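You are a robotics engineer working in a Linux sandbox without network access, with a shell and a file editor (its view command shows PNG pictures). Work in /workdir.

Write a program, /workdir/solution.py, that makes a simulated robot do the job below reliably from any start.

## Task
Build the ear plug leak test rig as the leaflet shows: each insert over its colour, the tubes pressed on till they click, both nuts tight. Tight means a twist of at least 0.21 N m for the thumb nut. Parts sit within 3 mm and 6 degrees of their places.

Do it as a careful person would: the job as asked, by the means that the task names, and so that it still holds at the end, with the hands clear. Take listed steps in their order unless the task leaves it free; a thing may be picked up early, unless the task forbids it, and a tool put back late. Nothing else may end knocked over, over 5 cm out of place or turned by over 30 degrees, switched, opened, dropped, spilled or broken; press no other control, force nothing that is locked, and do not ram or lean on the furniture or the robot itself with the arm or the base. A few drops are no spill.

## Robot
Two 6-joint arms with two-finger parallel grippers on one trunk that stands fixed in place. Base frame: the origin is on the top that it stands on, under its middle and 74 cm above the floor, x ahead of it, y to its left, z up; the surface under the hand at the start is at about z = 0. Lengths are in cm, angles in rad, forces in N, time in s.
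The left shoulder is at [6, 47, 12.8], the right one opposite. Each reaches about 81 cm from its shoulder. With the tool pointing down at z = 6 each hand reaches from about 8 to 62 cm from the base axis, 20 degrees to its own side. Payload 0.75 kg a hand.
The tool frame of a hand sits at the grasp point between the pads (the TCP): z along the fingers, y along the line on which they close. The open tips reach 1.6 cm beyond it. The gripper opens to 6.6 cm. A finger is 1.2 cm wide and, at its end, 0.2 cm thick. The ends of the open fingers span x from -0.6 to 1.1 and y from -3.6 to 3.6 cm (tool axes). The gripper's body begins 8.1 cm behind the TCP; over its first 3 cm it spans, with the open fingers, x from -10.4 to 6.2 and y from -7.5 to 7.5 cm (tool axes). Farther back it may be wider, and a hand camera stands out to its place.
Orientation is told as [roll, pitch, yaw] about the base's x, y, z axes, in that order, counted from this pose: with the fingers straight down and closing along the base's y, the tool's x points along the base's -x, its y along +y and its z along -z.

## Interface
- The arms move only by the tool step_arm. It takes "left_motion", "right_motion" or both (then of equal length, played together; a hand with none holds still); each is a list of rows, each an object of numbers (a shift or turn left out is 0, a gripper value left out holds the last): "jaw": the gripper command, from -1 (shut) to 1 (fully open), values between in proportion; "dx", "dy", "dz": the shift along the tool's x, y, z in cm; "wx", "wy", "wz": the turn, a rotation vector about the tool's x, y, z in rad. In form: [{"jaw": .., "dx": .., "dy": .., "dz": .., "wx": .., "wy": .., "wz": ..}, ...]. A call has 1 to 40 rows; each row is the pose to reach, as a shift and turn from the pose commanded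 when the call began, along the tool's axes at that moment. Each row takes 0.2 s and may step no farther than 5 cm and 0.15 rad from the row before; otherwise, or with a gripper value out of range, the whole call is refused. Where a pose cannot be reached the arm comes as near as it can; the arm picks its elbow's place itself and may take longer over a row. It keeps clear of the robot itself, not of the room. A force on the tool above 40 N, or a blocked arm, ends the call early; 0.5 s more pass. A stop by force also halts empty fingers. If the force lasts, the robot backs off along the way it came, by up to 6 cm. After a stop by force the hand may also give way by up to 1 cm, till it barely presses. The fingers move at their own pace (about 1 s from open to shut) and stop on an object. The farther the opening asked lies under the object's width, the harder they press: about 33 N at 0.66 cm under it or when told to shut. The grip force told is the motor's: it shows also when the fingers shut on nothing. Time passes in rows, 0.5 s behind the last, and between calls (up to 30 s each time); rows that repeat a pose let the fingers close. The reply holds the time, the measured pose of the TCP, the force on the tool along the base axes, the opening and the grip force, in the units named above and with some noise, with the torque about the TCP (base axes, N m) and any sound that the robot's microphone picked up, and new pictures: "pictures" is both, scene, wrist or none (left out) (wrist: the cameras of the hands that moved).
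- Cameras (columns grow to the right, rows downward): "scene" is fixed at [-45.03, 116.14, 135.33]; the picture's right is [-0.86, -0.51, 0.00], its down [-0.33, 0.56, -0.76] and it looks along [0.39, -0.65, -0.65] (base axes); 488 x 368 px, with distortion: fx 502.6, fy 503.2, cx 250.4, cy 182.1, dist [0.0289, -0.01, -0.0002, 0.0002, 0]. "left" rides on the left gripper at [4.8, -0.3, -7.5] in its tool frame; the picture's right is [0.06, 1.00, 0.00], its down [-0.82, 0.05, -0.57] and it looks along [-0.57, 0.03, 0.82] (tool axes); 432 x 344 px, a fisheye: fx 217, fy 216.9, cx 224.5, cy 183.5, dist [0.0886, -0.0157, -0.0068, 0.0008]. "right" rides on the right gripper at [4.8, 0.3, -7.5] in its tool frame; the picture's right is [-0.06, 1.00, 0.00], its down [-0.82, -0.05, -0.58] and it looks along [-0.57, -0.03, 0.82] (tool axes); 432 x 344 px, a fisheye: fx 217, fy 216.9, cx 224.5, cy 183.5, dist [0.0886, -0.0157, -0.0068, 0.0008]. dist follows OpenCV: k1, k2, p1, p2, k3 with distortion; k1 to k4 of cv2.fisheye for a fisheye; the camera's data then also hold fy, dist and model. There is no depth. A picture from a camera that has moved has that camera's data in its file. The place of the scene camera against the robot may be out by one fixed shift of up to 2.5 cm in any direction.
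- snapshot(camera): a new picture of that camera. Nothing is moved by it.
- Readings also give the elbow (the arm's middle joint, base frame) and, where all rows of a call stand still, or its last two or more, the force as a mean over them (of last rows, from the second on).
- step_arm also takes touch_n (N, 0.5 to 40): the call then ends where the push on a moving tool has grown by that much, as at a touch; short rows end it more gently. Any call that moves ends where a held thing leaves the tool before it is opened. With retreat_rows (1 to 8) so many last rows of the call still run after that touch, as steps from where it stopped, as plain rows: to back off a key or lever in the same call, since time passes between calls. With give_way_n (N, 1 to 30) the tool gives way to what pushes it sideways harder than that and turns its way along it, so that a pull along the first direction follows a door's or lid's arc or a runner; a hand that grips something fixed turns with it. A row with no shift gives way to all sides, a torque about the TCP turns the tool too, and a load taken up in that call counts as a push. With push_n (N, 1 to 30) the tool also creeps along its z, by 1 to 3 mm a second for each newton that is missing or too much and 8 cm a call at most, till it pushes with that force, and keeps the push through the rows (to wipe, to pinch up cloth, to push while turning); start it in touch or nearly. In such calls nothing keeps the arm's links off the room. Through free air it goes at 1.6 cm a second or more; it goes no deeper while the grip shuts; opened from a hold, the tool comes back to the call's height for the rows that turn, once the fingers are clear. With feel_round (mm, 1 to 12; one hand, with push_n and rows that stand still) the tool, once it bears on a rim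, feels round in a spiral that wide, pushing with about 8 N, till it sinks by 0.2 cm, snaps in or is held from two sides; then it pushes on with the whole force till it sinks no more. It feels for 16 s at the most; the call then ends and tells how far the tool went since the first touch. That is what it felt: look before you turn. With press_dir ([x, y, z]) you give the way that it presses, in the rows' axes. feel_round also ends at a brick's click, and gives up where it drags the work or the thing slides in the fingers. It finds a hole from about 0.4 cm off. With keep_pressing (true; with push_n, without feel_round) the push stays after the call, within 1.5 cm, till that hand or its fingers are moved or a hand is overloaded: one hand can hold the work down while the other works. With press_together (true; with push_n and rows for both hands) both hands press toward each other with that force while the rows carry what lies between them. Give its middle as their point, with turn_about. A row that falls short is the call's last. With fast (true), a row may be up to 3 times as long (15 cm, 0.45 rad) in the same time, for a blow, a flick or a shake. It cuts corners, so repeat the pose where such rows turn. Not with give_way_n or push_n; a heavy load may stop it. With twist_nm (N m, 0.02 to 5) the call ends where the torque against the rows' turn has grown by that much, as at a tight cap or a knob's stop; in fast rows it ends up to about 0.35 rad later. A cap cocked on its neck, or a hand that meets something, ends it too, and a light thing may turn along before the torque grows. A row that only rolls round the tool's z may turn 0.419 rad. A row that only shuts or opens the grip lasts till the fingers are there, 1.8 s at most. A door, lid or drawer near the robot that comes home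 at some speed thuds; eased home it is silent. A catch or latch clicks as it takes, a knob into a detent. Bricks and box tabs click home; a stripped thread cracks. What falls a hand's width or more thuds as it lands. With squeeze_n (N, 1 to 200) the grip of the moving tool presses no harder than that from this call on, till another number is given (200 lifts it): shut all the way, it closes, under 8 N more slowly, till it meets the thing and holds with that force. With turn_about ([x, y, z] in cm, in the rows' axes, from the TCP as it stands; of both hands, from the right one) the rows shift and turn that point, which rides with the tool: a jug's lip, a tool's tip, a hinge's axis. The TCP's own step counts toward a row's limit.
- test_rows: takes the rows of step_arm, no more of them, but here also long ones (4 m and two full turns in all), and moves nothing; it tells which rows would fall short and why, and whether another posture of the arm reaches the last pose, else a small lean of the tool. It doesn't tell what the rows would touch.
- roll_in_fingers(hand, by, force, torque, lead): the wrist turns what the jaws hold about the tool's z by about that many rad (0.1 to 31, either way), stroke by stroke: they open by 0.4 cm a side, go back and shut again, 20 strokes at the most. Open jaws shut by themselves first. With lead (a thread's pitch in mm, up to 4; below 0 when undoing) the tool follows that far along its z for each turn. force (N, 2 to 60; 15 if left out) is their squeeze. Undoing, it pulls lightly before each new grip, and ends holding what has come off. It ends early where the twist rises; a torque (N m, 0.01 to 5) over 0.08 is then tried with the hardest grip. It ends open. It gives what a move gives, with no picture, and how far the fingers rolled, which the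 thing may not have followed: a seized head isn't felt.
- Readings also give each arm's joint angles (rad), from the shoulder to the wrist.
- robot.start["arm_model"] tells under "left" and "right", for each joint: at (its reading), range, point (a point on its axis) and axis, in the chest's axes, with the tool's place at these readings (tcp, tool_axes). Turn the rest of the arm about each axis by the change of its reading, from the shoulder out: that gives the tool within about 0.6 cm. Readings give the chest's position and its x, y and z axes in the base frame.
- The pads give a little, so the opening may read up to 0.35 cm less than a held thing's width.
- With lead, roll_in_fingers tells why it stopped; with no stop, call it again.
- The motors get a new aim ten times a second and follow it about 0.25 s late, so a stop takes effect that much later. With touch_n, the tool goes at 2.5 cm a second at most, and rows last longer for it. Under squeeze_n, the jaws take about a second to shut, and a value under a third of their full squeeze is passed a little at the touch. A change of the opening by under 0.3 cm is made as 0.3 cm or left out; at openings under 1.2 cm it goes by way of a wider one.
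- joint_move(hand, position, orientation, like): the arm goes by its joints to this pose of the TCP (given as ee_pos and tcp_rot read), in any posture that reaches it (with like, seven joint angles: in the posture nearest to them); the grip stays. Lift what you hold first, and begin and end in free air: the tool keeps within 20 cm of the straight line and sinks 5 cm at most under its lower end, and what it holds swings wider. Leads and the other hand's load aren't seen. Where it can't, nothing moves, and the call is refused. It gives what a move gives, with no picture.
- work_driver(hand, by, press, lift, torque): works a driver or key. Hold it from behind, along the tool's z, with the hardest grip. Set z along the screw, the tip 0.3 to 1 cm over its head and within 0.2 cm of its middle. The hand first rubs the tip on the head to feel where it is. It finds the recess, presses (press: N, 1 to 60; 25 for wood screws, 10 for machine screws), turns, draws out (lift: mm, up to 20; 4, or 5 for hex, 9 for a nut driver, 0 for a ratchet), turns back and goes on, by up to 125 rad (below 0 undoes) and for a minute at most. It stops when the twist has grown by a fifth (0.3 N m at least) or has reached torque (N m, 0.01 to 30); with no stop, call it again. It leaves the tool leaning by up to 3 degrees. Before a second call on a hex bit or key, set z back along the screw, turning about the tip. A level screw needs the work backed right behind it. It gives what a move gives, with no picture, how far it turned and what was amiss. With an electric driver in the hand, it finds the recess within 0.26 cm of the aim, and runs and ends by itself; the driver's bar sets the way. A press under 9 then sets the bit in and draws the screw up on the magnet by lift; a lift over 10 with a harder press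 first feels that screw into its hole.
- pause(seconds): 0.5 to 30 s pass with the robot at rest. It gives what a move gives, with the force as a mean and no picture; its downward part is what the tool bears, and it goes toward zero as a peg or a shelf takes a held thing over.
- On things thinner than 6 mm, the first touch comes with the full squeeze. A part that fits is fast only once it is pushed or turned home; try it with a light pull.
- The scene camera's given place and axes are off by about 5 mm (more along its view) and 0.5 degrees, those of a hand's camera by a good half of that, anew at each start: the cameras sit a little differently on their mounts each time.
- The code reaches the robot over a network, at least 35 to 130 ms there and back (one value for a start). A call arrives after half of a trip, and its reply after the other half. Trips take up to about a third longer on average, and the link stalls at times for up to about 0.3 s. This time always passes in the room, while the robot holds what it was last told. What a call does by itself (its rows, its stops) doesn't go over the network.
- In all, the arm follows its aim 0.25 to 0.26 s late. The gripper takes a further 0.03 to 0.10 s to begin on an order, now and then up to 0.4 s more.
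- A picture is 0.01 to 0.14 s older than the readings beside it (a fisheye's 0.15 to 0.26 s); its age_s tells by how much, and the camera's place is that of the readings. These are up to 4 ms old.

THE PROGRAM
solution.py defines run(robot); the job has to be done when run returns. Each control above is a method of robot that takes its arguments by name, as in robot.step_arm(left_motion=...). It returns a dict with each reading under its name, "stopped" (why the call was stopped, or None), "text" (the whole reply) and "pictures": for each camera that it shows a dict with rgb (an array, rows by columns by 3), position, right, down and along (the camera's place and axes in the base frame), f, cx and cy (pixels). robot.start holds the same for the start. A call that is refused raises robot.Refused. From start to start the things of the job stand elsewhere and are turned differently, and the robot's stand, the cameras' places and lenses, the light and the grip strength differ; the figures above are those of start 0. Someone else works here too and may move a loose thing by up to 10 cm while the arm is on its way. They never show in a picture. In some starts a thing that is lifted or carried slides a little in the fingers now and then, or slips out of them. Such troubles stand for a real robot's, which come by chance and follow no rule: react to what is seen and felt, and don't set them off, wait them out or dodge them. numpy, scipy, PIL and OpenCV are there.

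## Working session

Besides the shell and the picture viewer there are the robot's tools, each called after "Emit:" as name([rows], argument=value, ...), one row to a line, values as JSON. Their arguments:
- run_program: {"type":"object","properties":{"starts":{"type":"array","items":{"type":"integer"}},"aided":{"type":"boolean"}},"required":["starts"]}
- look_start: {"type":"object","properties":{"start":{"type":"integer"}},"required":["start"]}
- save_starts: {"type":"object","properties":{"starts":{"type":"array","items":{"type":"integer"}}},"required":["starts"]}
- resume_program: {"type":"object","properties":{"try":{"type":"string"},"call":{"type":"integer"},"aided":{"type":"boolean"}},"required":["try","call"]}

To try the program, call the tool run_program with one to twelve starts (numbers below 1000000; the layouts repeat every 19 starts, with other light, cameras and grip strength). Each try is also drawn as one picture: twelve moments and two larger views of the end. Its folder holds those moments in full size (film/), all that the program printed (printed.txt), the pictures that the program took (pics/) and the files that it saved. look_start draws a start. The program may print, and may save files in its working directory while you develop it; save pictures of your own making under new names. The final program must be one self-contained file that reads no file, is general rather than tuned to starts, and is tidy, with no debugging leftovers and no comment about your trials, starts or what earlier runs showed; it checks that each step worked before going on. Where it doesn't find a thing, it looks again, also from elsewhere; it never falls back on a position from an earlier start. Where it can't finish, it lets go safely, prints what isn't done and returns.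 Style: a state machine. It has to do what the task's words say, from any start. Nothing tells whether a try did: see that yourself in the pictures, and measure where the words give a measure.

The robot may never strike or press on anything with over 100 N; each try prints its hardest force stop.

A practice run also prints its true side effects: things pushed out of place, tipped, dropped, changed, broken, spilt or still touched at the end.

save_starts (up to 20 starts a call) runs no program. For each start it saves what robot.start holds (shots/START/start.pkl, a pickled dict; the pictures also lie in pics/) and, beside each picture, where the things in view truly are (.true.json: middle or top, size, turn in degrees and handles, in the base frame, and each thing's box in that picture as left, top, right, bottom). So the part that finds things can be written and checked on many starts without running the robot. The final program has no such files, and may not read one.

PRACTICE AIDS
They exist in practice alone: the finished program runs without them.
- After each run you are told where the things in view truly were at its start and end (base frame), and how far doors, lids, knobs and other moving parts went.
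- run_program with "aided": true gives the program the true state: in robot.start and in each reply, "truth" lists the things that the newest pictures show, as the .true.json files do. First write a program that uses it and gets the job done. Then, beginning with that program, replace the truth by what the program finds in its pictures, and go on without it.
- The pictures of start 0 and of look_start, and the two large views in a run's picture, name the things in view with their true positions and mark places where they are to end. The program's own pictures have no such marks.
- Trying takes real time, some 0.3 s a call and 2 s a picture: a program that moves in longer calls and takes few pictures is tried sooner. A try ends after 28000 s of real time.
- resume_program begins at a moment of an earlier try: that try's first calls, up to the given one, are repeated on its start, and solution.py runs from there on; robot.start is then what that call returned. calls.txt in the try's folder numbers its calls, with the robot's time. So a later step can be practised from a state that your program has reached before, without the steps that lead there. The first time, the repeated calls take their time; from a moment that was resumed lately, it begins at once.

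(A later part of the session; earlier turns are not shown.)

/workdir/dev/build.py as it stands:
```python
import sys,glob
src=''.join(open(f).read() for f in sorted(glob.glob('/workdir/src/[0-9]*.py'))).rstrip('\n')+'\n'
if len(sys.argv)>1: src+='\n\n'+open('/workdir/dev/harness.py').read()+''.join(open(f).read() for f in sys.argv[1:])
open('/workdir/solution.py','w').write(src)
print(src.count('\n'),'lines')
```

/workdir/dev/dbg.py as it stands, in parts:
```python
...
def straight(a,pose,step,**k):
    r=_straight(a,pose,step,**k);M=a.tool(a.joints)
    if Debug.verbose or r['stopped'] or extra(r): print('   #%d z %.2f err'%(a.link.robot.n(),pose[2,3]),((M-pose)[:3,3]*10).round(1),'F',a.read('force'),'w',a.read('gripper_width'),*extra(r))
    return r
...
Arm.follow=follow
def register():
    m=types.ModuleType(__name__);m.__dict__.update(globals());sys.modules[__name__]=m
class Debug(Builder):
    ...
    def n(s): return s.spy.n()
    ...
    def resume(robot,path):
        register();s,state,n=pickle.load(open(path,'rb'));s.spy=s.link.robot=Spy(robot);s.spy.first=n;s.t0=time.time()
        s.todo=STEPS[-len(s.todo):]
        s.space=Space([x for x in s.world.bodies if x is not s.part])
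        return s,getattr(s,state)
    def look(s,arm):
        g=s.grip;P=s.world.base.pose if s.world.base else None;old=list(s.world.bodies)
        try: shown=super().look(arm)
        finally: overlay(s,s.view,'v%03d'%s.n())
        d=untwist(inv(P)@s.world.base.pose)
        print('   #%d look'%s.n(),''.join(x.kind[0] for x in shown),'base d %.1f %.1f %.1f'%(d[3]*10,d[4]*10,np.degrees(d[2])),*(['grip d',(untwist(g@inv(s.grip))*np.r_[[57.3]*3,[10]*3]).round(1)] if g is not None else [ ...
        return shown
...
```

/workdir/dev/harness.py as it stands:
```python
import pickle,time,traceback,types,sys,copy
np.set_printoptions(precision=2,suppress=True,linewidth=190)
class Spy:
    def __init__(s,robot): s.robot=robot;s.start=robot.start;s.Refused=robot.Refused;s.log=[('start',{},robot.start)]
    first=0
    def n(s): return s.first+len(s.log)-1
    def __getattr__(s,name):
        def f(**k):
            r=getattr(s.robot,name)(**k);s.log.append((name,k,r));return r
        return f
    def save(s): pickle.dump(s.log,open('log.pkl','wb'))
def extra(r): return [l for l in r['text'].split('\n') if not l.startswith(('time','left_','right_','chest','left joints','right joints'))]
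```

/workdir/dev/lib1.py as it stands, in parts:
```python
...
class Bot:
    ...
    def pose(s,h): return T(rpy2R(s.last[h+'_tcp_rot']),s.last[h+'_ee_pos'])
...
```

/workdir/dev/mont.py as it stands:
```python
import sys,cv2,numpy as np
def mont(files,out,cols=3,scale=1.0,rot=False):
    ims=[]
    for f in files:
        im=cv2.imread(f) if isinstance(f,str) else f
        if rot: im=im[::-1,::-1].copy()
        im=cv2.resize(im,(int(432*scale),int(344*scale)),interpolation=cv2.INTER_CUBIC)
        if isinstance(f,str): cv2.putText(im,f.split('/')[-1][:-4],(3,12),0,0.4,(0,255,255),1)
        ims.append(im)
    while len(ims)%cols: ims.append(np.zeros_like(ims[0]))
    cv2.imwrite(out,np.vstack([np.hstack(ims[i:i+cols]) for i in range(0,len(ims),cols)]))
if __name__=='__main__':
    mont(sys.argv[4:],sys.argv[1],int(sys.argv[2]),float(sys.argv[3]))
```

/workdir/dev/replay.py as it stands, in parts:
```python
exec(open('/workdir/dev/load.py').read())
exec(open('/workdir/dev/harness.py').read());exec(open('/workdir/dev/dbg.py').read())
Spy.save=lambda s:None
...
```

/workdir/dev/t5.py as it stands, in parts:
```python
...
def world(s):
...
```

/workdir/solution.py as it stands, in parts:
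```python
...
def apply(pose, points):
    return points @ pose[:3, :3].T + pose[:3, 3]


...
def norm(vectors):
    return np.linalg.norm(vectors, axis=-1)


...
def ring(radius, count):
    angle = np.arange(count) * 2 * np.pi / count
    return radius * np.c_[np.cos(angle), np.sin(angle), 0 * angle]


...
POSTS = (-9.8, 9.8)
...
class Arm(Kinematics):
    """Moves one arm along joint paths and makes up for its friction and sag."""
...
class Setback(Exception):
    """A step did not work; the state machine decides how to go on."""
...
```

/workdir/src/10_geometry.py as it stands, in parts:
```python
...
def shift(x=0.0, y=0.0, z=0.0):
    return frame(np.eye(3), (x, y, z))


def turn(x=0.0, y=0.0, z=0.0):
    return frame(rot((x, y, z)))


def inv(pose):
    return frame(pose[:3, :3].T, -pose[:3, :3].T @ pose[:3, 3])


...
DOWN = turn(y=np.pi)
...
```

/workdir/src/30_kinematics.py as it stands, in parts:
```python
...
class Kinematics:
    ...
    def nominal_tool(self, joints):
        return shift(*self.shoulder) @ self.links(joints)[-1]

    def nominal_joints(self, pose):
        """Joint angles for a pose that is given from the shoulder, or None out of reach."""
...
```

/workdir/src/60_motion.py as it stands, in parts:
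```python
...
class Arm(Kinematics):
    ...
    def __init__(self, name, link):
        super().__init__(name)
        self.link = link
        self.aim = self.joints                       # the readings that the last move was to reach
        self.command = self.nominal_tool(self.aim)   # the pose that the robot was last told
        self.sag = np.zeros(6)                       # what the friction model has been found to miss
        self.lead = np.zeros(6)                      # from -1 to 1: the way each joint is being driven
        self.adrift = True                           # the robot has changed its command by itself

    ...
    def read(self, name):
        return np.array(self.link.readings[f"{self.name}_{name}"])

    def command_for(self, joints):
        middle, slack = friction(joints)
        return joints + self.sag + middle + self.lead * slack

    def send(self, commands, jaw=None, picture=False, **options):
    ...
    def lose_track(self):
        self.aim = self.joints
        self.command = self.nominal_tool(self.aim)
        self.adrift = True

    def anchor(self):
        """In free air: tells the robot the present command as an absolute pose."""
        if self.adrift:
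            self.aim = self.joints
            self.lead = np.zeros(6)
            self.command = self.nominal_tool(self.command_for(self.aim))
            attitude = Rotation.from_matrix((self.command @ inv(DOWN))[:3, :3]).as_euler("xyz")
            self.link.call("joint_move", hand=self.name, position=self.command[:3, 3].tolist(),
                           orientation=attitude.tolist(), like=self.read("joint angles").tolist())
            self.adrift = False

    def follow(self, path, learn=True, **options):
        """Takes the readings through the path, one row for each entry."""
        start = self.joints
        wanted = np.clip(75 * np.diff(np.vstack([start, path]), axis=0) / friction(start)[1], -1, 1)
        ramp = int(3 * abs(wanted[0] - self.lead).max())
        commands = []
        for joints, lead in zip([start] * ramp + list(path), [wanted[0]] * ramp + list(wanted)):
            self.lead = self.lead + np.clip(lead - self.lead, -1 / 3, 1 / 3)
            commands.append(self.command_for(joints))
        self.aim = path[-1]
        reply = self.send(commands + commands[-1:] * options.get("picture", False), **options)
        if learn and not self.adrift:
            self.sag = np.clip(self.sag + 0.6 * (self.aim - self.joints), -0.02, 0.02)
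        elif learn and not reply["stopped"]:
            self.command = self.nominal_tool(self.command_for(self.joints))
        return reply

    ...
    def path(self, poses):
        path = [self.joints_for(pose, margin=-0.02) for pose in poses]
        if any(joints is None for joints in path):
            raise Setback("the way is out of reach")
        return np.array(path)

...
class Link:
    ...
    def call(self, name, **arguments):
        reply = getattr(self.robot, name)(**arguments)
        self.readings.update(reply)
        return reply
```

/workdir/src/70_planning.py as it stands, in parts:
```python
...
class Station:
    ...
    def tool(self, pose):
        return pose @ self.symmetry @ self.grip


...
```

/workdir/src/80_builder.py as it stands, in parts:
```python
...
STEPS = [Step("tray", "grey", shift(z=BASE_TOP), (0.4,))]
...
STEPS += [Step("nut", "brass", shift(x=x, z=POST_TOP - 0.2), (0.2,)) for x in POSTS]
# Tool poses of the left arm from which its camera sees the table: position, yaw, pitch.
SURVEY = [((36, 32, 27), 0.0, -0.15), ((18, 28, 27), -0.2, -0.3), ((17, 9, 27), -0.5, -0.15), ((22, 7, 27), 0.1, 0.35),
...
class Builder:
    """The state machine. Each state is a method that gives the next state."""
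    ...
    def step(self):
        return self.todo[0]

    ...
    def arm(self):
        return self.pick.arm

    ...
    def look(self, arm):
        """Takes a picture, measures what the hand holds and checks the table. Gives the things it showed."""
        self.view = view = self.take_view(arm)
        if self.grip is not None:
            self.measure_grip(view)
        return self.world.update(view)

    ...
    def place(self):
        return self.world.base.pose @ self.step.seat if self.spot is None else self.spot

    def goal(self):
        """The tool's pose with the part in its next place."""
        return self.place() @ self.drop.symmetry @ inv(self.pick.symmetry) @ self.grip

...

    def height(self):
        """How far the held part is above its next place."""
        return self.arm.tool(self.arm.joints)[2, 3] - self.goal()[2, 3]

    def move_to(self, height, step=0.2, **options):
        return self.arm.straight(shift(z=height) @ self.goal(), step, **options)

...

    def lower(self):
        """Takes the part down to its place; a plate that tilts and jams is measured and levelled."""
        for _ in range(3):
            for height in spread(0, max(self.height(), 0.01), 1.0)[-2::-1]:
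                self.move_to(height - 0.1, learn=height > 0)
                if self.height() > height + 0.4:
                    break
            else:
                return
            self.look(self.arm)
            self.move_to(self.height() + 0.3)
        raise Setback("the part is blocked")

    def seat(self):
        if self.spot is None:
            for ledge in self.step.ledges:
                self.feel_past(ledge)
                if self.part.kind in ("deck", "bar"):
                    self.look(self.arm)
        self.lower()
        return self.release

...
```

Emit:
resume_program(try="012_start19", call=76)

```text
start 19: the program ran to its end; ended at 674 s after 114 calls; force stops 0; side effects: leak deck is still touched; picture: runs/015_start19/film.png
truly, at the start (base frame, cm): leak rig base middle [32.3, -1.0, 9.5], turned -80.0 degrees; drip tray middle [17.8, 3.5, 1.3], turned -78.0 degrees; deck plate middle [35.0, 16.0, 0.5], turned 0.0 degrees; canal insert middle [6.1, -7.5, 2.2], turned -169.0 degrees; canal insert middle [27.0, -17.4, 2.2], turned -14.0 degrees; canal insert middle [36.4, 26.8, 2.2], turned -58.0 degrees; clamp bar middle [41.6, -35.2, 0.6], turned 74.0 degrees; water tube middle [45.5, 7.4, 1.5], turned 37.0 degrees; water tube middle [45.1, -2.0, 1.5], turned -97.0 degrees; water tube middle [17.5, -37.2, 1.5], turned 165.0 degrees; thumb nut middle [29.2, 24.5, 0.8], turned 117.0 degrees; thumb nut middle [12.8, 17.3, 0.8], turned -146.0 degrees; teal swim shirt middle [33.3, 62.0, 3.0], its own corners (two of the hem, then the upper outer ends) [[25.6, 64.1, 0.2], [32.2, 59.1, 0.5], [32.1, 53.4, 0.1], [27.8, 70.9, 0.1]], the middle of its top edge [43.2, 59.5, 0.9], 18% lying open
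truly, at the end (base frame, cm): leak rig base middle [30.3, -1.4, 9.5], turned -69.0 degrees; drip tray middle [30.2, -1.6, 2.9], turned -68.0 degrees; deck plate middle [32.3, -0.9, 20.4], turned 100.0 degrees; canal insert middle [6.1, -7.5, 2.2], turned -169.0 degrees; canal insert middle [27.0, -17.4, 2.2], turned -14.0 degrees; canal insert middle [36.4, 26.8, 2.2], turned -58.0 degrees; clamp bar middle [41.6, -35.2, 0.6], turned 74.0 degrees; water tube middle [45.5, 7.4, 1.5], turned 37.0 degrees; water tube middle [45.1, -2.0, 1.5], turned -97.0 degrees; water tube middle [17.5, -37.2, 1.5], turned 165.0 degrees; thumb nut middle [29.2, 24.5, 0.8], turned 117.0 degrees; thumb nut middle [12.8, 17.3, 0.8], turned -146.0 degrees; leak rig leaflet middle [60.4, -4.0, 13.3], turned -90.0 degrees
off (0, 0)
   #81 wiggle err [ 0.3 -0.9  1.6] F [-0.5  3.6 -4.2]
   #86 wiggle err [ 0.2 -0.1 -1.7] F [ 0.   1.6 -2.7]
  h 10.10
   #88 look ltti base d 0.0 0.0 -0.0 grip d [ 0.1  0.5 -0.   0.1  0.  -0.1]
off (0.1, 0)
   #98 wiggle err [-1.4 -0.6  5.1] F [-1.1  2.6 -2.2]
   #99 wiggle err [-0.2 -0.3  4.5] F [ 3.7 -4.7  3.1]
   #101 wiggle err [-1.1 -1.   4.7] F [-0.5  0.3 -1.3]
   #103 wiggle err [ 0.  -0.2  3.2] F [ 3.1 -4.8  1.2]
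   #108 wiggle err [-0.6  0.  12.8] F [-4.4  8.  10.9]
   #109 wiggle err [-0.5  0.1 13.1] F [-2.8  7.   8.8]
   #111 wiggle err [-0.6 -0.1 12.3] F [-3.9  6.5  6.7]
   #113 wiggle err [-0.8 -0.3 11.4] F [ 0.5  1.2 11.2]
the part does not go in
   #114 look ltti base d -0.0 0.0 -0.0 grip d [-0.2  6.5  0.4 -1.1 -0.   1.1]
off (0, 0.1)
   #122 wiggle err [ 0.2 -0.5  3.5] F [-2.   3.7  2.1]
   #124 wiggle err [ 0.1 -0.4  4.2] F [ 1.5 -0.9  4.4]
   #126 wiggle err [-0.2 -0.9  4.9] F [-1.6  2.1  0.4]
   #128 wiggle err [ 0.6 -1.1  4.8] F [ 2.  -3.6  4.7]
the part does not go in
   #129 look ltti base d -0.0 -0.0 -0.0 grip d [ 0.3  0.6 -0.1  0.2 -0.   0.2]
off (-0.1, 0)
   #136 wiggle err [ 0.1 -0.8  3.1] F [-1.2  1.  -1. ]
   #138 wiggle err [-0.1 -0.7  4.2] F [ 0.1  2.3 -1.8]
   #140 wiggle err [-0.2 -0.7  4.8] F [-0.5  0.2  0. ]
   #142 wiggle err [0.9 0.8 2.7] F [ 0.8  1.6 -0.8]
   #147 wiggle err [ 0.1  0.3 13.9] F [ 0.7  2.8 16.4]
   #148 wiggle err [ 0.1  0.2 14.5] F [ 0.7  0.9 14.6]
   #149 wiggle err [ 0.3  0.2 14.6] F [ 1.5  2.  14.5]
   #150 wiggle err [-0.  -1.  14.8] F [-2.9  6.6  5.9]
the part does not go in
   #151 look ltti base d -0.0 0.0 -0.0 grip d [-1.1  9.4 -0.4 -2.   0.   1.5]
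off (0, -0.1)
   #159 wiggle err [-0.9  0.  -3.2] F [-0.6  1.6 -9.8]
   #164 wiggle err [-1.4  1.1  3.8] F [ 0.4 -2.2 -3.2]
   #166 wiggle err [-1.4  1.8  2.7] F [ 3.4 -6.  -0.3]
  h 10.10
   #168 look ltti base d -0.1 -0.0 0.0 grip d [-0.   5.2  0.1 -0.6 -0.   0.3]
off (0.1, 0.1)
   #177 wiggle err [-0.8 -0.2  2.4] F [-1.2  3.4 -0.1]
   #179 wiggle err [-0.2 -1.2  2. ] F [ 0.6  0.5 -1.5]
   #184 wiggle err [-1.3  0.4 -0.5] F [-2.3  2.3 -1.2]
  h 9.84
   #186 look lti base d 0.0 0.0 -0.0 grip d [  0.6 -16.5  -0.3   1.4   0.    1. ]
```

```bash
cd /workdir && python dev/mont.py dev/m.png 3 1.3 runs/015_start19/v*.jpg
```

```text
(no output)
```

View /workdir/dev/m.png

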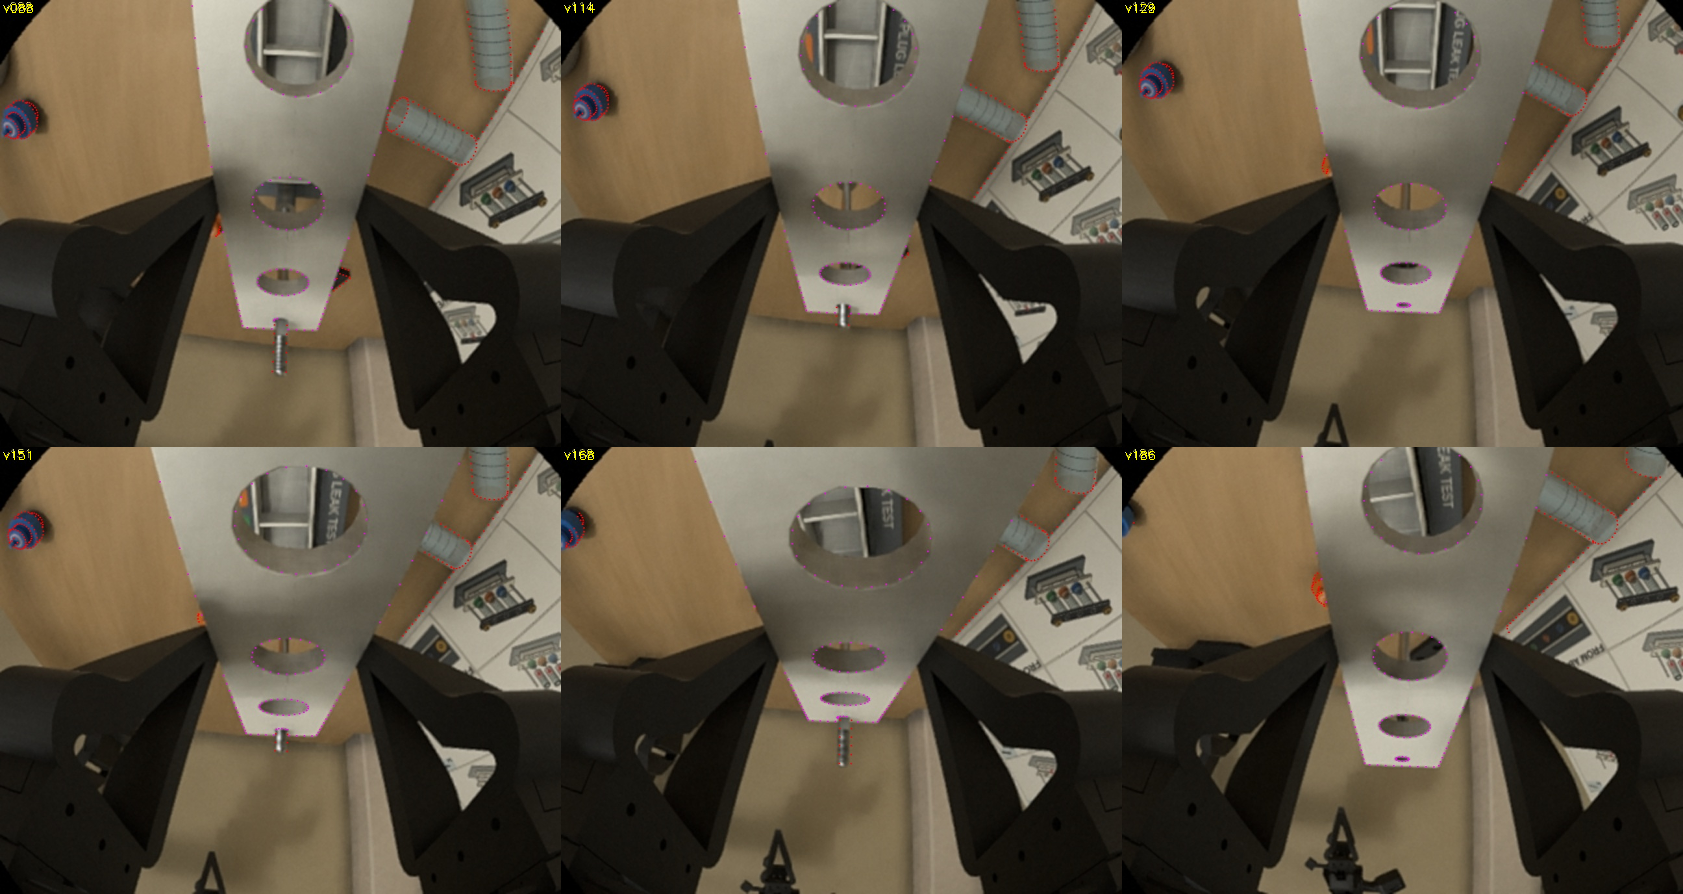

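```bash
cd /workdir && python - <<'EOF'
p='src/60_motion.py';s=open(p).read()
s=s.replace("self.sag = np.zeros(6)                       # what the friction model has been found to miss","self.sag = np.zeros((2, 6))                  # what the friction model misses, for each way")
s=s.replace("        return joints + self.sag + middle + self.lead * slack\n",'''        return joints + middle + self.lead * slack + (self.sag * [1 - self.lead, 1 + self.lead]).mean(0)

    def learn(self, gain):
        share = np.array([0.7 - 0.3 * self.lead, 0.7 + 0.3 * self.lead])
        self.sag = np.clip(self.sag + gain * share * (self.aim - self.joints), -0.02, 0.02)
''')
a=s.index('    def anchor(self)');b=s.index('    def follow(')
s=s[:a]+'''    def set_joints(self, aim, lead):
        """Tells the robot a nearby pose as an absolute one, which it takes up more exactly than a row."""
        self.aim, self.lead = aim, lead
        self.command = self.nominal_tool(self.command_for(aim))
        attitude = Rotation.from_matrix((self.command @ inv(DOWN))[:3, :3]).as_euler("xyz")
        reply = self.link.call("joint_move", hand=self.name, position=self.command[:3, 3].tolist(),
                               orientation=attitude.tolist(), like=self.read("joint angles").tolist())
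        self.adrift = False
        if reply["stopped"]:
            self.lose_track()
        return reply

    def anchor(self):
        if self.adrift:
            self.set_joints(self.joints, np.zeros(6))

    def nudge(self, pose, learn=True):
        """A move of some millimetres. Joints that are in place stay where their friction holds them."""
        aim = self.path([pose])[0]
        gap = aim - self.joints
        reply = self.set_joints(aim, np.sign(gap) * (abs(gap) > 0.0009))
        if learn and not self.adrift:
            self.learn(0.8)
        return reply

'''+s[b:]
s=s.replace("            self.sag = np.clip(self.sag + 0.6 * (self.aim - self.joints), -0.02, 0.02)\n","            self.learn(0.5)\n")
open(p,'w').write(s)
p='dev/dbg.py';s=open(p).read()
s=s.replace("        s.todo=STEPS[-len","        for a in s.arms: a.sag=a.sag*np.ones((2,1))\n        s.todo=STEPS[-len")
open(p,'w').write(s)
EOF
cat > dev/e4.py <<'EOF'
def run(robot):
    b,st=Debug.resume(robot,'/workdir/runs/012_start19/state076.pkl');Debug.verbose=False
    a=b.arm;B=b.world.base.pose
    def go(h,off=(0,0)):
        T=shift(*off,h)@b.goal();r=a.nudge(T);M=a.tool(a.joints)
        print('%.2f'%h,'err',((M-T)[:3,3]*10).round(1),'dq',np.rint((a.joints-a.aim)*1e3),'lead',a.lead.astype(int),'Fz',a.read('force')[2],'t',r['time'],*extra(r))
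    try:
      for rep in range(2):
        b.move_to(16.0,0.5)
        for h in (15.8,15.6,15.6,15.6,15.4,15.2,15.0,14.8,14.6,14.4,14.0,13.7,13.7): go(h)
        print('--')
        if rep==0:
            for off in ((0.1,0),(0.1,0),(0,0.1),(0,0.1)): go(13.7,off)
    except Exception: print(traceback.format_exc()[-600:])
    b.spy.save()
EOF
python dev/build.py dev/dbg.py dev/e4.py
```

```text
1450 lines
```

Emit:
resume_program(try="012_start19", call=76)

```text
start 19: the program ran to its end; ended at 274 s after 32 calls; force stops 0; side effects: leak deck is still touched; picture: runs/016_start19/film.png
truly, at the start (base frame, cm): leak rig base middle [32.3, -1.0, 9.5], turned -80.0 degrees; drip tray middle [17.8, 3.5, 1.3], turned -78.0 degrees; deck plate middle [35.0, 16.0, 0.5], turned 0.0 degrees; canal insert middle [6.1, -7.5, 2.2], turned -169.0 degrees; canal insert middle [27.0, -17.4, 2.2], turned -14.0 degrees; canal insert middle [36.4, 26.8, 2.2], turned -58.0 degrees; clamp bar middle [41.6, -35.2, 0.6], turned 74.0 degrees; water tube middle [45.5, 7.4, 1.5], turned 37.0 degrees; water tube middle [45.1, -2.0, 1.5], turned -97.0 degrees; water tube middle [17.5, -37.2, 1.5], turned 165.0 degrees; thumb nut middle [29.2, 24.5, 0.8], turned 117.0 degrees; thumb nut middle [12.8, 17.3, 0.8], turned -146.0 degrees; teal swim shirt middle [33.3, 62.0, 3.0], its own corners (two of the hem, then the upper outer ends) [[25.6, 64.1, 0.2], [32.2, 59.1, 0.5], [32.1, 53.4, 0.1], [27.8, 70.9, 0.1]], the middle of its top edge [43.2, 59.5, 0.9], 18% lying open
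truly, at the end (base frame, cm): leak rig base middle [32.3, -1.0, 9.5], turned -80.0 degrees; drip tray middle [32.2, -1.1, 2.9], turned -80.0 degrees; deck plate middle [32.1, -1.0, 19.9], turned 100.0 degrees; canal insert middle [6.1, -7.5, 2.2], turned -169.0 degrees; canal insert middle [27.0, -17.4, 2.2], turned -14.0 degrees; canal insert middle [36.4, 26.8, 2.2], turned -58.0 degrees; clamp bar middle [41.6, -35.2, 0.6], turned 74.0 degrees; water tube middle [45.5, 7.4, 1.5], turned 37.0 degrees; water tube middle [45.1, -2.0, 1.5], turned -97.0 degrees; water tube middle [17.5, -37.2, 1.5], turned 165.0 degrees; thumb nut middle [29.2, 24.5, 0.8], turned 117.0 degrees; thumb nut middle [12.8, 17.3, 0.8], turned -146.0 degrees; leak rig leaflet middle [60.4, -4.0, 13.3], turned -90.0 degrees
rr [ 0.8  0.9 -1. ] dq [-1. -3.  9. -3. -6.  0.] lead [ 1 -1  1 -1 -1  0] Fz 4.5 t 249.8
15.20 err [-0.1  0.1  0.2] dq [ 1.  1. -2. -3.  2. -1.] lead [ 1  0  1  1 -1  0] Fz 2.3 t 250.7
15.00 err [ 0.1 -0.3  1.4] dq [-2.  2. -8.  7.  5. -1.] lead [-1 -1  1  1 -1  0] Fz 1.9 t 251.5
14.80 err [ 0.5  0.4 -0.8] dq [-1.  3. -3. -0.  4. -1.] lead [ 1 -1  1 -1 -1  0] Fz 2.9 t 252.3
14.60 err [-1.1 -0.6 -1. ] dq [ 2.  1.  2. -0. -0.  1.] lead [ 1 -1  1  0 -1  0] Fz 2.8 t 253.1
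14.40 err [ 0.1 -0.3  0.8] dq [ 0.  1. -5. -1.  2.  2.] lead [-1 -1  1  0 -1 -1] Fz 3.4 t 253.9
14.00 err [-0.1  0.3 -0.9] dq [-0. -1.  4.  0. -2.  2.] lead [ 0 -1  1  0 -1 -1] Fz 3.1 t 254.7
13.70 err [-0.  -0.  -0.4] dq [ 0. -2.  5. -1. -4. -4.] lead [ 0 -1  1  0 -1 -1] Fz 3.5 t 255.6
13.70 err [0.4 0.6 0.1] dq [ 0. -1.  2. -4. -0.  2.] lead [ 0  1 -1  0  1  1] Fz -6.1 t 256.5
--
13.70 err [-0.6 -0.3  0.4] dq [ 2.  3. -8. -2.  7.  4.] lead [-1  1 -1  1  1 -1] Fz -6.1 t 257.3
13.70 err [ 0.6  0.  -1.3] dq [-1.  2.  1.  0. -1. -7.] lead [-1 -1  1  1 -1 -1] Fz 2.3 t 258.1
13.70 err [0.5 0.1 1.2] dq [ 0. -2. -0. -2. -1.  2.] lead [ 1 -1  1  0 -1  1] Fz 3.0 t 258.9
13.70 err [-1.3  0.2 -1.1] dq [ 1. -2.  6.  2. -1.  4.] lead [ 0  1  0  1  1 -1] Fz -5.1 t 259.8
15.80 err [ 0.2 -0.9 -2.2] dq [ 1.  3.  3. -0. -5.  0.] lead [ 1  1  1  1 -1 -1] Fz -5.1 t 263.8
15.60 err [-0.1 -0.8 -1.3] dq [ 1.  6. -6.  1.  3. -3.] lead [ 0 -1  1  0 -1 -1] Fz -1.2 t 264.6
15.60 err [-0.5  0.4  2.7] dq [ 1. -4. -1. -1.  1.  3.] lead [ 0 -1  1 -1 -1  1] Fz 4.1 t 265.5
15.60 err [-0.4 -0.1  0.8] dq [ 1. -0. -2. -0.  2.  3.] lead [ 0  1  1  0 -1 -1] Fz 1.8 t 266.3
15.40 err [ 0.1 -0.2 -0.1] dq [-1. -1.  2.  2. -2. -4.] lead [ 0 -1  1  0 -1 -1] Fz 1.7 t 267.2
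15.20 err [-0.3  0.7 -0.1] dq [-1. -6. 12.  2. -7. -3.] lead [ 0 -1  1 -1 -1  1] Fz 4.6 t 268.0
15.00 err [-0.2 -0.  -0.2] dq [ 1. -0.  1. -0. -1. -2.] lead [ 1  1  0 -1 -1  1] Fz -4.5 t 268.8
14.80 err [0.7 0.3 1.8] dq [ -1.   3. -11.  -2.   8.   3.] lead [ 0 -1  1  0 -1  1] Fz -2.6 t 269.7
14.60 err [ 0.7  0.3 -1.1] dq [-1.  4. -4. -2.  4.  5.] lead [ 0 -1  1  1 -1 -1] Fz 3.6 t 270.5
14.40 err [ 0.9 -0.1 -0. ] dq [-1.  4. -6. -2.  3. -1.] lead [ 0 -1  1  1 -1 -1] Fz 3.6 t 271.3
14.00 err [ 0.2  0.1 -0.3] dq [ 0.  2. -3. -2.  3. -0.] lead [ 0 -1  1  1 -1  0] Fz 3.0 t 272.1
13.70 err [-0.7 -0.7  0. ] dq [ 0. -2.  5.  5. -6.  1.] lead [ 0 -1  1  1 -1  0] Fz 2.8 t 272.9
13.70 err [-0.9 -0.2  0.8] dq [ 0. -2.  1.  4. -0. -6.] lead [ 0  1 -1 -1  1 -1] Fz -6.1 t 273.8
--
```

```bash
cd /workdir && python - <<'EOF'
p='src/60_motion.py';s=open(p).read()
s=s.replace('''        self.command = self.nominal_tool(self.command_for(aim))
        attitude''','''        joints = self.command_for(aim)
        self.command = self.nominal_tool(joints)
        attitude''').replace('like=self.read("joint angles").tolist()','like=np.insert(joints, 2, 0).tolist()').replace("self.learn(0.8)","self.learn(0.4)")
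open(p,'w').write(s)
EOF
cat > dev/e4.py <<'EOF'
def run(robot):
    b,st=Debug.resume(robot,'/workdir/runs/012_start19/state076.pkl');Debug.verbose=False
    a=b.arm;B=b.world.base.pose
    def go(h,off=(0,0)):
        T=shift(*off,h)@b.goal();r=a.nudge(T);M=a.tool(a.joints)
        print('%.1f'%h,((M-T)[:3,3]*10).round(1),np.rint((a.joints-a.aim)*1e3).astype(int),a.lead.astype(int),np.rint((a.nominal_joints(shift(*-a.shoulder)@a.command)-a.joints)*1e3).astype(int),*extra(r))
    try:
        b.move_to(19.0,0.5)
        for h in list(np.arange(18.8,14,-0.3))+[14,14,14]: go(h)
        print('same command')
        for i in range(8):
            a.set_joints(a.aim,a.lead);print(np.rint((a.joints-a.aim)*1e3).astype(int),end=' ')
    except Exception: print(traceback.format_exc()[-600:])
    b.spy.save()
EOF
python dev/build.py dev/dbg.py dev/e4.py
```

```text
1450 lines
```

Emit:
resume_program(try="012_start19", call=76)

```text
start 19: the program ran to its end; ended at 270 s after 29 calls; force stops 0; side effects: leak deck is still touched; picture: runs/017_start19/film.png
truly, at the start (base frame, cm): leak rig base middle [32.3, -1.0, 9.5], turned -80.0 degrees; drip tray middle [17.8, 3.5, 1.3], turned -78.0 degrees; deck plate middle [35.0, 16.0, 0.5], turned 0.0 degrees; canal insert middle [6.1, -7.5, 2.2], turned -169.0 degrees; canal insert middle [27.0, -17.4, 2.2], turned -14.0 degrees; canal insert middle [36.4, 26.8, 2.2], turned -58.0 degrees; clamp bar middle [41.6, -35.2, 0.6], turned 74.0 degrees; water tube middle [45.5, 7.4, 1.5], turned 37.0 degrees; water tube middle [45.1, -2.0, 1.5], turned -97.0 degrees; water tube middle [17.5, -37.2, 1.5], turned 165.0 degrees; thumb nut middle [29.2, 24.5, 0.8], turned 117.0 degrees; thumb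 nut middle [12.8, 17.3, 0.8], turned -146.0 degrees; teal swim shirt middle [33.3, 62.0, 3.0], its own corners (two of the hem, then the upper outer ends) [[25.6, 64.1, 0.2], [32.2, 59.1, 0.5], [32.1, 53.4, 0.1], [27.8, 70.9, 0.1]], the middle of its top edge [43.2, 59.5, 0.9], 18% lying open
truly, at the end (base frame, cm): leak rig base middle [32.3, -1.0, 9.5], turned -80.0 degrees; drip tray middle [32.2, -1.1, 2.9], turned -80.0 degrees; deck plate middle [32.2, -1.0, 20.2], turned 100.0 degrees; canal insert middle [6.1, -7.5, 2.2], turned -169.0 degrees; canal insert middle [27.0, -17.4, 2.2], turned -14.0 degrees; canal insert middle [36.4, 26.8, 2.2], turned -58.0 degrees; clamp bar middle [41.6, -35.2, 0.6], turned 74.0 degrees; water tube middle [45.5, 7.4, 1.5], turned 37.0 degrees; water tube middle [45.1, -2.0, 1.5], turned -97.0 degrees; water tube middle [17.5, -37.2, 1.5], turned 165.0 degrees; thumb nut middle [29.2, 24.5, 0.8], turned 117.0 degrees; thumb nut middle [12.8, 17.3, 0.8], turned -146.0 degrees; leak rig leaflet middle [60.4, -4.0, 13.3], turned -90.0 degrees
18.8 [ 1.3 -0.9 -4.8] [ 0  9  0 -2 -2  5] [ 0 -1  1 -1 -1  1] [  1 -61   0   0  -6   1]
18.5 [0.4 0.3 2. ] [-1 -6  5 -1 -6  0] [ 0 -1  1  1 -1 -1] [  1 -49  -5   6  -1  -2]
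18.2 [-0.5  0.1  1. ] [  1  -9  13  -1 -10   2] [ 0 -1  1  0 -1 -1] [ -1 -44 -15   3   5  -4]
17.9 [-0.7 -0.1  2.6] [ 1  0 -9  1  5 -3] [-1 -1  1  1 -1 -1] [ -4 -50   1   5  -6   0]
17.6 [-0.3 -0.7 -0.6] [ 1  4 -6  1  3  3] [ 0 -1  1  0 -1  1] [ -1 -54   2   2  -6   1]
17.3 [ 0.6 -0.  -0.4] [-1  0  1  1 -2  3] [-1 -1  1  0 -1 -1] [ -2 -52  -2   1  -3  -5]
17.0 [-0.1  0.2 -0.3] [  2   5 -10  -4   9   2] [ 1 -1  1 -1 -1 -1] [  2 -57   8   3 -13  -5]
16.7 [-0.7 -0.3  0.1] [  1  -6  11   2 -10  -2] [-1 -1  1  1 -1 -1] [ -4 -47  -9   4   2  -2]
16.4 [0.4 0.5 0.4] [-1 -2  2  0 -1 -2] [ 0  0  1 -1 -1  1] [  0 -29  -5   0  -3   5]
16.1 [-0.4 -0.1  3.2] [  1   4 -17   0  12   1] [ 1 -1  1  0 -1  1] [  2 -54  14   3 -16   3]
15.8 [-0.8 -0.9 -2.1] [ 2  6 -4 -1  3  3] [ 0 -1  1  0 -1 -1] [ -3 -58   7   4 -11  -6]
15.5 [ 0.5  0.2 -0.4] [-1  2 -2  0  2  2] [-1 -1  1  0 -1 -1] [ -3 -56   7   3 -11  -6]
15.2 [ 0.7  0.1 -0.1] [-1  0  1  0 -2 -2] [ 0 -1  1  0 -1 -1] [  0 -55   5   3  -8  -3]
14.9 [-0.6  0.1 -0.6] [ 1 -3  7  0 -4 -1] [ 1 -1  1  0 -1  1] [  1 -52  -2   4  -5   4]
14.6 [-0.2  0.   0.1] [ 0 -2  3  0 -2  1] [-1  0  1  0 -1  0] [ -4 -30  -1   4  -5  -1]
14.3 [0.5 0.  1.1] [-1  0 -4  0  2  2] [ 0 -1  1  0 -1 -1] [  0 -53   5   3  -8  -6]
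14.0 [ 0.4  0.5 -0. ] [-1  3 -6  0  7 -1] [ 1 -1  1  0 -1 -1] [  3 -57   9   3 -15  -4]
14.0 [-0.   0.2  0. ] [ 0  3 -6  0  7 -1] [ 1 -1  1  0 -1  0] [  2 -58  11   3 -17   0]
14.0 [ 0.1 -0.1 -0.8] [ 0  2 -1  0  1 -1] [ 0 -1  1  0 -1  0] [  0 -58   9   3 -14   0]
14.0 [ 0.1 -0.1 -0.7] [ 0  2 -1  0  1 -1] [ 0 -1  1  0 -1  0] [  0 -59   9   3 -15   0]
same command
[ 0  0  0  0 -1  0] [ 0  0  0  0 -2  0] [ 0 -1  2  0 -3 -1] [ 0 -2  2  0 -3  0] [ 0 -3  4  0 -4  0] [ 0 -3  4  0 -3  0] [ 0 -4  4  0 -3  0] [ 0 -3  2  0 -2  0]
```

```bash
cd /workdir && python - <<'EOF'
p='src/80_builder.py';s=open(p).read()
a=s.index('    def height(self):');b=s.index('    def lower(self):')
s=s[:a]+'''    def misses(self, offset=(0, 0)):
        """From where each foot of the held part is to stand to where it is."""
        feet = apply(inv(self.grip), FEET.get(self.part.kind, np.zeros((1, 3))))
        return apply(self.arm.tool(self.arm.joints), feet) - apply(shift(*offset) @ self.goal(), feet)

    def height(self):
        return self.misses()[:, 2].mean()

    def move_to(self, height, step=0.2, **options):
        return self.arm.straight(shift(z=height) @ self.goal(), step, **options)

    def hover(self, height, offset=(0, 0)):
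        for _ in range(6):
            self.arm.nudge(shift(*offset, height) @ self.goal())
            if norm((self.misses(offset) - (0, 0, height)) * (1, 1, 0.4)).max() < 0.05:
                break

    def feel_past(self, ledge):
        """Lowers the part past a rim. Where it catches, it is lifted and tried a little to the side."""
        self.move_to(ledge + 0.6, 0.6)
        for offset in PECKS:
            self.hover(ledge + 0.2, offset)
            for depth in (-0.05, 0.1, 0.3):
                self.arm.nudge(shift(*offset, ledge - depth) @ self.goal(), learn=depth < 0.2)
            self.look(self.arm)
            if self.misses()[:, 2].max() < ledge - 0.11:
                return
        raise Setback("the part does not go in")

'''+s[b:]
s=s.replace('''                if self.part.kind in ("deck", "bar"):
                    self.look(self.arm)
''','')
s=s.replace('# Tool poses of the left','''FEET = {kind: np.array([[-x, 0, 0], [x, 0, 0]]) for kind, x in (("tray", 7.8), ("deck", POSTS[1]), ("bar", POSTS[1]))}
PECKS = np.vstack([np.zeros((2, 3)), ring(0.07, 4), np.zeros(3), ring(0.14, 5)])[:, :2]
# Tool poses of the left''')
open(p,'w').write(s)
p='dev/dbg.py';s=open(p).read()
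s=s.replace("*['GONE '","*(['miss',(s.misses()*[10,10,1]).round(2).tolist(),'Fz',arm.read('force')[2]] if g is not None and norm(s.misses()[0,:2])<1 else []),*['GONE '")
s=s.replace("def register():",'''_nudge=Arm.nudge
def nudge(a,pose,learn=True):
    r=_nudge(a,pose,learn)
    if r['stopped'] or extra(r): print('   #%d nudge'%a.link.robot.n(),*extra(r))
    return r
Arm.nudge=nudge
def register():''')
open(p,'w').write(s)
EOF
cat > dev/e4.py <<'EOF'
def run(robot):
    b,st=Debug.resume(robot,'/workdir/runs/012_start19/state076.pkl');Debug.verbose=False
    a=b.arm;g0=b.goal
    try:
      for off in [(0,0),(0.07,0),(0,0.07),(-0.07,0),(0,-0.07),(0,0)]:
        d=b.world.base.pose[:3,:3]@[*off,0];print('off',off);b.goal=lambda:shift(*d)@g0()
        try:
            for l in b.step.ledges: b.feel_past(l)
            print('  OK')
        except Setback as e: print(e)
        b.goal=g0;h=b.height()
        for h in [h+0.3]+list(np.arange(h+1.8,14.5,1.5))+[14.6]: b.move_to(h,0.3)
    except Exception: print(traceback.format_exc()[-600:])
    b.spy.save()
EOF
sed -i "s/print('   #%d look'%s.n(),''.join(x.kind\[0\] for x in shown),'base d %.1f %.1f %.1f'%(d\[3\]\*10,d\[4\]\*10,np.degrees(d\[2\])),\*(\['grip d',(untwist(g@inv(s.grip))\*np.r_\[\[57.3\]\*3,\[10\]\*3\]).round(1)\] if g is not None else \[\])/gd=None if g is None else untwist(g@inv(s.grip))*np.r_[[57.3]*3,[10]*3]\n        print('   #%d look'%s.n(),''.join(x.kind[0] for x in shown),*(['base d %.1f %.1f %.1f'%(d[3]*10,d[4]*10,np.degrees(d[2]))] if norm(d[3:])>0.03 else []),*(['grip d',gd.round(1)] if g is not None and abs(gd).max()>0.8 else [])/" dev/dbg.py; python dev/build.py dev/dbg.py dev/e4.py; python -m py_compile solution.py
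```

```text
1462 lines
```

Emit:
resume_program(try="012_start19", call=76)

```text
start 19: the program ran to its end; ended at 656 s after 366 calls; force stops 0; side effects: leak deck is still touched; picture: runs/018_start19/film.png
truly, at the start (base frame, cm): leak rig base middle [32.3, -1.0, 9.5], turned -80.0 degrees; drip tray middle [17.8, 3.5, 1.3], turned -78.0 degrees; deck plate middle [35.0, 16.0, 0.5], turned 0.0 degrees; canal insert middle [6.1, -7.5, 2.2], turned -169.0 degrees; canal insert middle [27.0, -17.4, 2.2], turned -14.0 degrees; canal insert middle [36.4, 26.8, 2.2], turned -58.0 degrees; clamp bar middle [41.6, -35.2, 0.6], turned 74.0 degrees; water tube middle [45.5, 7.4, 1.5], turned 37.0 degrees; water tube middle [45.1, -2.0, 1.5], turned -97.0 degrees; water tube middle [17.5, -37.2, 1.5], turned 165.0 degrees; thumb nut middle [29.2, 24.5, 0.8], turned 117.0 degrees; thumb nut middle [12.8, 17.3, 0.8], turned -146.0 degrees; teal swim shirt middle [33.3, 62.0, 3.0], its own corners (two of the hem, then the upper outer ends) [[25.6, 64.1, 0.2], [32.2, 59.1, 0.5], [32.1, 53.4, 0.1], [27.8, 70.9, 0.1]], the middle of its top edge [43.2, 59.5, 0.9], 18% lying open
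truly, at the end (base frame, cm): leak rig base middle [32.2, -1.0, 9.5], turned -80.0 degrees; drip tray middle [32.1, -1.2, 2.9], turned -80.0 degrees; deck plate middle [32.3, -1.0, 20.9], turned 100.0 degrees; canal insert middle [6.1, -7.5, 2.2], turned -169.0 degrees; canal insert middle [27.0, -17.4, 2.2], turned -14.0 degrees; canal insert middle [36.4, 26.8, 2.2], turned -58.0 degrees; clamp bar middle [41.6, -35.2, 0.6], turned 74.0 degrees; water tube middle [45.5, 7.4, 1.5], turned 37.0 degrees; water tube middle [45.1, -2.0, 1.5], turned -97.0 degrees; water tube middle [17.5, -37.2, 1.5], turned 165.0 degrees; thumb nut middle [29.2, 24.5, 0.8], turned 117.0 degrees; thumb nut middle [12.8, 17.3, 0.8], turned -146.0 degrees; leak rig leaflet middle [60.4, -4.0, 13.3], turned -90.0 degrees
, 11.02], [-0.63, 0.73, 10.29]] Fz -2.9
   #166 look ltti miss [[0.04, -0.08, 10.99], [-0.19, -0.12, 11.02]] Fz -2.8
   #176 look ltti miss [[0.1, -0.44, 11.01], [-0.19, -0.5, 11.05]] Fz -3.6
   #183 look ltti miss [[-0.04, -0.23, 10.99], [-0.46, -0.31, 11.04]] Fz 0.2
   #191 look ltti miss [[1.39, -0.32, 10.96], [1.08, -0.37, 10.98]] Fz -3.8
   #201 look ltti miss [[-0.03, 0.79, 10.73], [-0.12, 0.78, 10.7]] Fz -4.9
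  OK
off (0, 0.07)
   #214 look lti miss [[-0.16, -0.73, 12.95], [-0.09, -0.72, 12.98]] Fz -3.2
   #220 look ltti miss [[0.44, 0.09, 10.74], [0.67, 0.13, 10.78]] Fz 0.5
  OK
off (-0.07, 0)
   #232 look lti miss [[0.1, -0.17, 13.13], [-0.01, -0.19, 13.11]] Fz -2.0
   #240 look ltti miss [[-0.11, -0.72, 10.97], [-0.2, -0.74, 10.95]] Fz 5.6
   #249 look ltti miss [[0.8, -0.82, 10.63], [1.02, -0.75, 10.98]] Fz 1.5
   #258 look ltti miss [[0.46, -0.91, 10.83], [0.59, -0.88, 11.01]] Fz -1.4
   #267 look ltti miss [[-0.14, 0.44, 10.96], [-0.28, 0.41, 10.99]] Fz -4.7
   #277 look ltti miss [[0.0, -0.17, 10.93], [0.11, -0.15, 10.96]] Fz -2.0
   #283 look ltti miss [[0.14, -0.12, 11.04], [-0.13, -0.17, 11.04]] Fz -3.7
   #289 look ltti miss [[0.15, -0.36, 10.68], [0.33, -0.3, 10.99]] Fz 2.7
   #296 look ltti miss [[0.76, 0.4, 10.62], [0.81, 0.41, 10.56]] Fz -3.3
  OK
off (0, -0.07)
   #309 look ltti miss [[0.72, 0.08, 13.16], [0.77, 0.09, 13.21]] Fz -1.1
   #320 look ltti miss [[0.7, 0.78, 11.05], [0.98, 0.83, 11.02]] Fz -0.6
   #330 look ltti miss [[0.54, 0.62, 10.98], [0.63, 0.64, 10.98]] Fz -4.2
   #335 look ltti miss [[0.69, -0.06, 10.94], [0.66, -0.07, 10.99]] Fz -0.3
   #343 look ltti miss [[0.47, 0.04, 10.94], [0.64, 0.07, 10.99]] Fz 3.0
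   #353 look ltti miss [[0.29, 0.09, 10.95], [0.26, 0.08, 10.98]] Fz 2.6
   #362 look ltti miss [[0.2, -0.45, 10.95], [0.6, -0.38, 11.01]] Fz 6.3
   #372 look ltti miss [[0.27, -0.05, 10.94], [0.54, -0.0, 10.98]] Fz 6.0
   #382 look ltti miss [[0.85, -0.17, 10.94], [0.85, -0.17, 10.97]] Fz -2.1
   #389 look ltti grip d [ 0.1 -1.1  0.   0.1  0.   0.1] miss [[0.44, 0.41, 10.49], [0.34, 0.45, 10.96]] Fz 3.4
   #398 look ltti miss [[0.16, 1.25, 10.95], [-0.07, 1.21, 10.97]] Fz 6.7
   #406 look ltti miss [[0.14, -0.34, 10.91], [0.21, -0.32, 10.94]] Fz -1.6
   #416 look ltti miss [[0.65, -0.66, 10.94], [0.63, -0.67, 10.99]] Fz 8.7
the part does not go in
off (0, 0)
   #427 look ltti miss [[0.67, -0.22, 13.21], [0.66, -0.22, 13.22]] Fz -3.1
   #438 look ltti miss [[-0.23, 0.34, 10.62], [-0.08, 0.38, 10.49]] Fz -1.2
  OK
```

```bash
cd /workdir && cat > dev/e4.py <<'EOF'
def run(robot):
    b,st=Debug.resume(robot,'/workdir/runs/012_start19/state076.pkl');Debug.verbose=False
    a=b.arm;g0=b.goal;L=11.0
    def sweep(k):
        t=np.linspace(0,1,35);r=(0.07+0.02*k)*np.minimum(1,4*np.minimum(t,1-t));M=shift(*b.place()[:3,3]);z=np.interp(t,(0,0.4),(b.height(),L-0.3))
        a.follow(a.path([shift(q*np.cos(15*u+k),q*np.sin(15*u+k),h)@M@turn(z=0.04*q*np.sin(23*u))@inv(M)@b.goal() for u,q,h in zip(t,r,z)]),learn=False)
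    def tilt(k):
        P=b.place();s=(-1)**k
        def at(roll,y,z): return P@shift(y=y*s,z=z)@turn(x=roll*s)@inv(P)@b.goal()
        a.straight(at(0.035,-0.08,L+0.2),0.1);a.straight(at(0.035,-0.08,L-0.15),0.1,learn=False)
        a.straight(at(0.03,0.12,L-0.25),0.03,learn=False);a.straight(at(0,0.05,L-0.35),0.03,learn=False)
    try:
      b.feel_past(13.4)
      for f in (sweep,tilt):
       for off in [(0,0),(0.07,0),(0,0.07),(-0.07,0),(0,-0.07)]:
        d=b.world.base.pose[:3,:3]@[*off,0];b.goal=lambda:shift(*d)@g0();print(f.__name__,off,end=' ')
        b.move_to(L+0.6,0.4);b.hover(L+0.2)
        for k in range(5):
            f(k);Builder.look(b,a);m=b.misses()[:,2];print(m-L,end=' ')
            if m.max()<L-0.11: print('OK');break
        else: print('FAIL')
        b.goal=g0;b.move_to(b.height()+0.3)
    except Exception: print(traceback.format_exc()[-600:])
    b.spy.save()
EOF
python dev/build.py dev/dbg.py dev/e4.py
```

```text
1472 lines
```

Emit:
resume_program(try="012_start19", call=76)

```text
start 19: the program ran to its end; ended at 645 s after 140 calls; force stops 0; side effects: leak deck is still touched; picture: runs/019_start19/film.png
truly, at the start (base frame, cm): leak rig base middle [32.3, -1.0, 9.5], turned -80.0 degrees; drip tray middle [17.8, 3.5, 1.3], turned -78.0 degrees; deck plate middle [35.0, 16.0, 0.5], turned 0.0 degrees; canal insert middle [6.1, -7.5, 2.2], turned -169.0 degrees; canal insert middle [27.0, -17.4, 2.2], turned -14.0 degrees; canal insert middle [36.4, 26.8, 2.2], turned -58.0 degrees; clamp bar middle [41.6, -35.2, 0.6], turned 74.0 degrees; water tube middle [45.5, 7.4, 1.5], turned 37.0 degrees; water tube middle [45.1, -2.0, 1.5], turned -97.0 degrees; water tube middle [17.5, -37.2, 1.5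], turned 165.0 degrees; thumb nut middle [29.2, 24.5, 0.8], turned 117.0 degrees; thumb nut middle [12.8, 17.3, 0.8], turned -146.0 degrees; teal swim shirt middle [33.3, 62.0, 3.0], its own corners (two of the hem, then the upper outer ends) [[25.6, 64.1, 0.2], [32.2, 59.1, 0.5], [32.1, 53.4, 0.1], [27.8, 70.9, 0.1]], the middle of its top edge [43.2, 59.5, 0.9], 18% lying open
truly, at the end (base frame, cm): leak rig base middle [32.3, -1.0, 9.5], turned -80.0 degrees; drip tray middle [32.2, -1.2, 2.9], turned -80.0 degrees; deck plate middle [32.2, -1.0, 17.2], turned 100.0 degrees; canal insert middle [6.1, -7.5, 2.2], turned -169.0 degrees; canal insert middle [27.0, -17.4, 2.2], turned -14.0 degrees; clamp bar middle [41.6, -35.2, 0.6], turned 74.0 degrees; water tube middle [45.5, 7.4, 1.5], turned 37.0 degrees; water tube middle [45.1, -2.0, 1.5], turned -97.0 degrees; water tube middle [17.5, -37.2, 1.5], turned 165.0 degrees; thumb nut middle [29.2, 24.5, 0.8], turned 117.0 degrees; thumb nut middle [12.8, 17.3, 0.8], turned -146.0 degrees; leak rig leaflet middle [60.4, -4.0, 13.3], turned -90.0 degrees
   #86 look ltti miss [[0.02, -0.28, 13.01], [-0.47, -0.37, 13.04]] Fz -2.6
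sweep (0, 0) [-0.04  0.08] [0.02 0.01] [-0.33  0.1 ] [-0.02 -0.21] [-0.04 -0.3 ] FAIL
sweep (0.07, 0) [-0.01  0.04] [-0.03 -0.01] [-0.07 -0.19] [-0.07 -0.05] [-0.16 -0.13] OK
sweep (0, 0.07) [-0.05  0.06] [-0.36 -0.51] OK
sweep (-0.07, 0) [-0.18 -0.16] OK
sweep (0, -0.07) [-0.09  0.02] [-0.53 -0.68] OK
tilt (0, 0) [-0.2 -0.2] OK
tilt (0.07, 0) [ 0.01 -0.36] [-0.59 -0.65] OK
tilt (0, 0.07) [-0.41 -0.42] OK
tilt (-0.07, 0) [-0.28 -0.26] OK
tilt (0, -0.07) [-0.13  0.01] [-0.02  0.01] [-0.27 -0.26] OK
```

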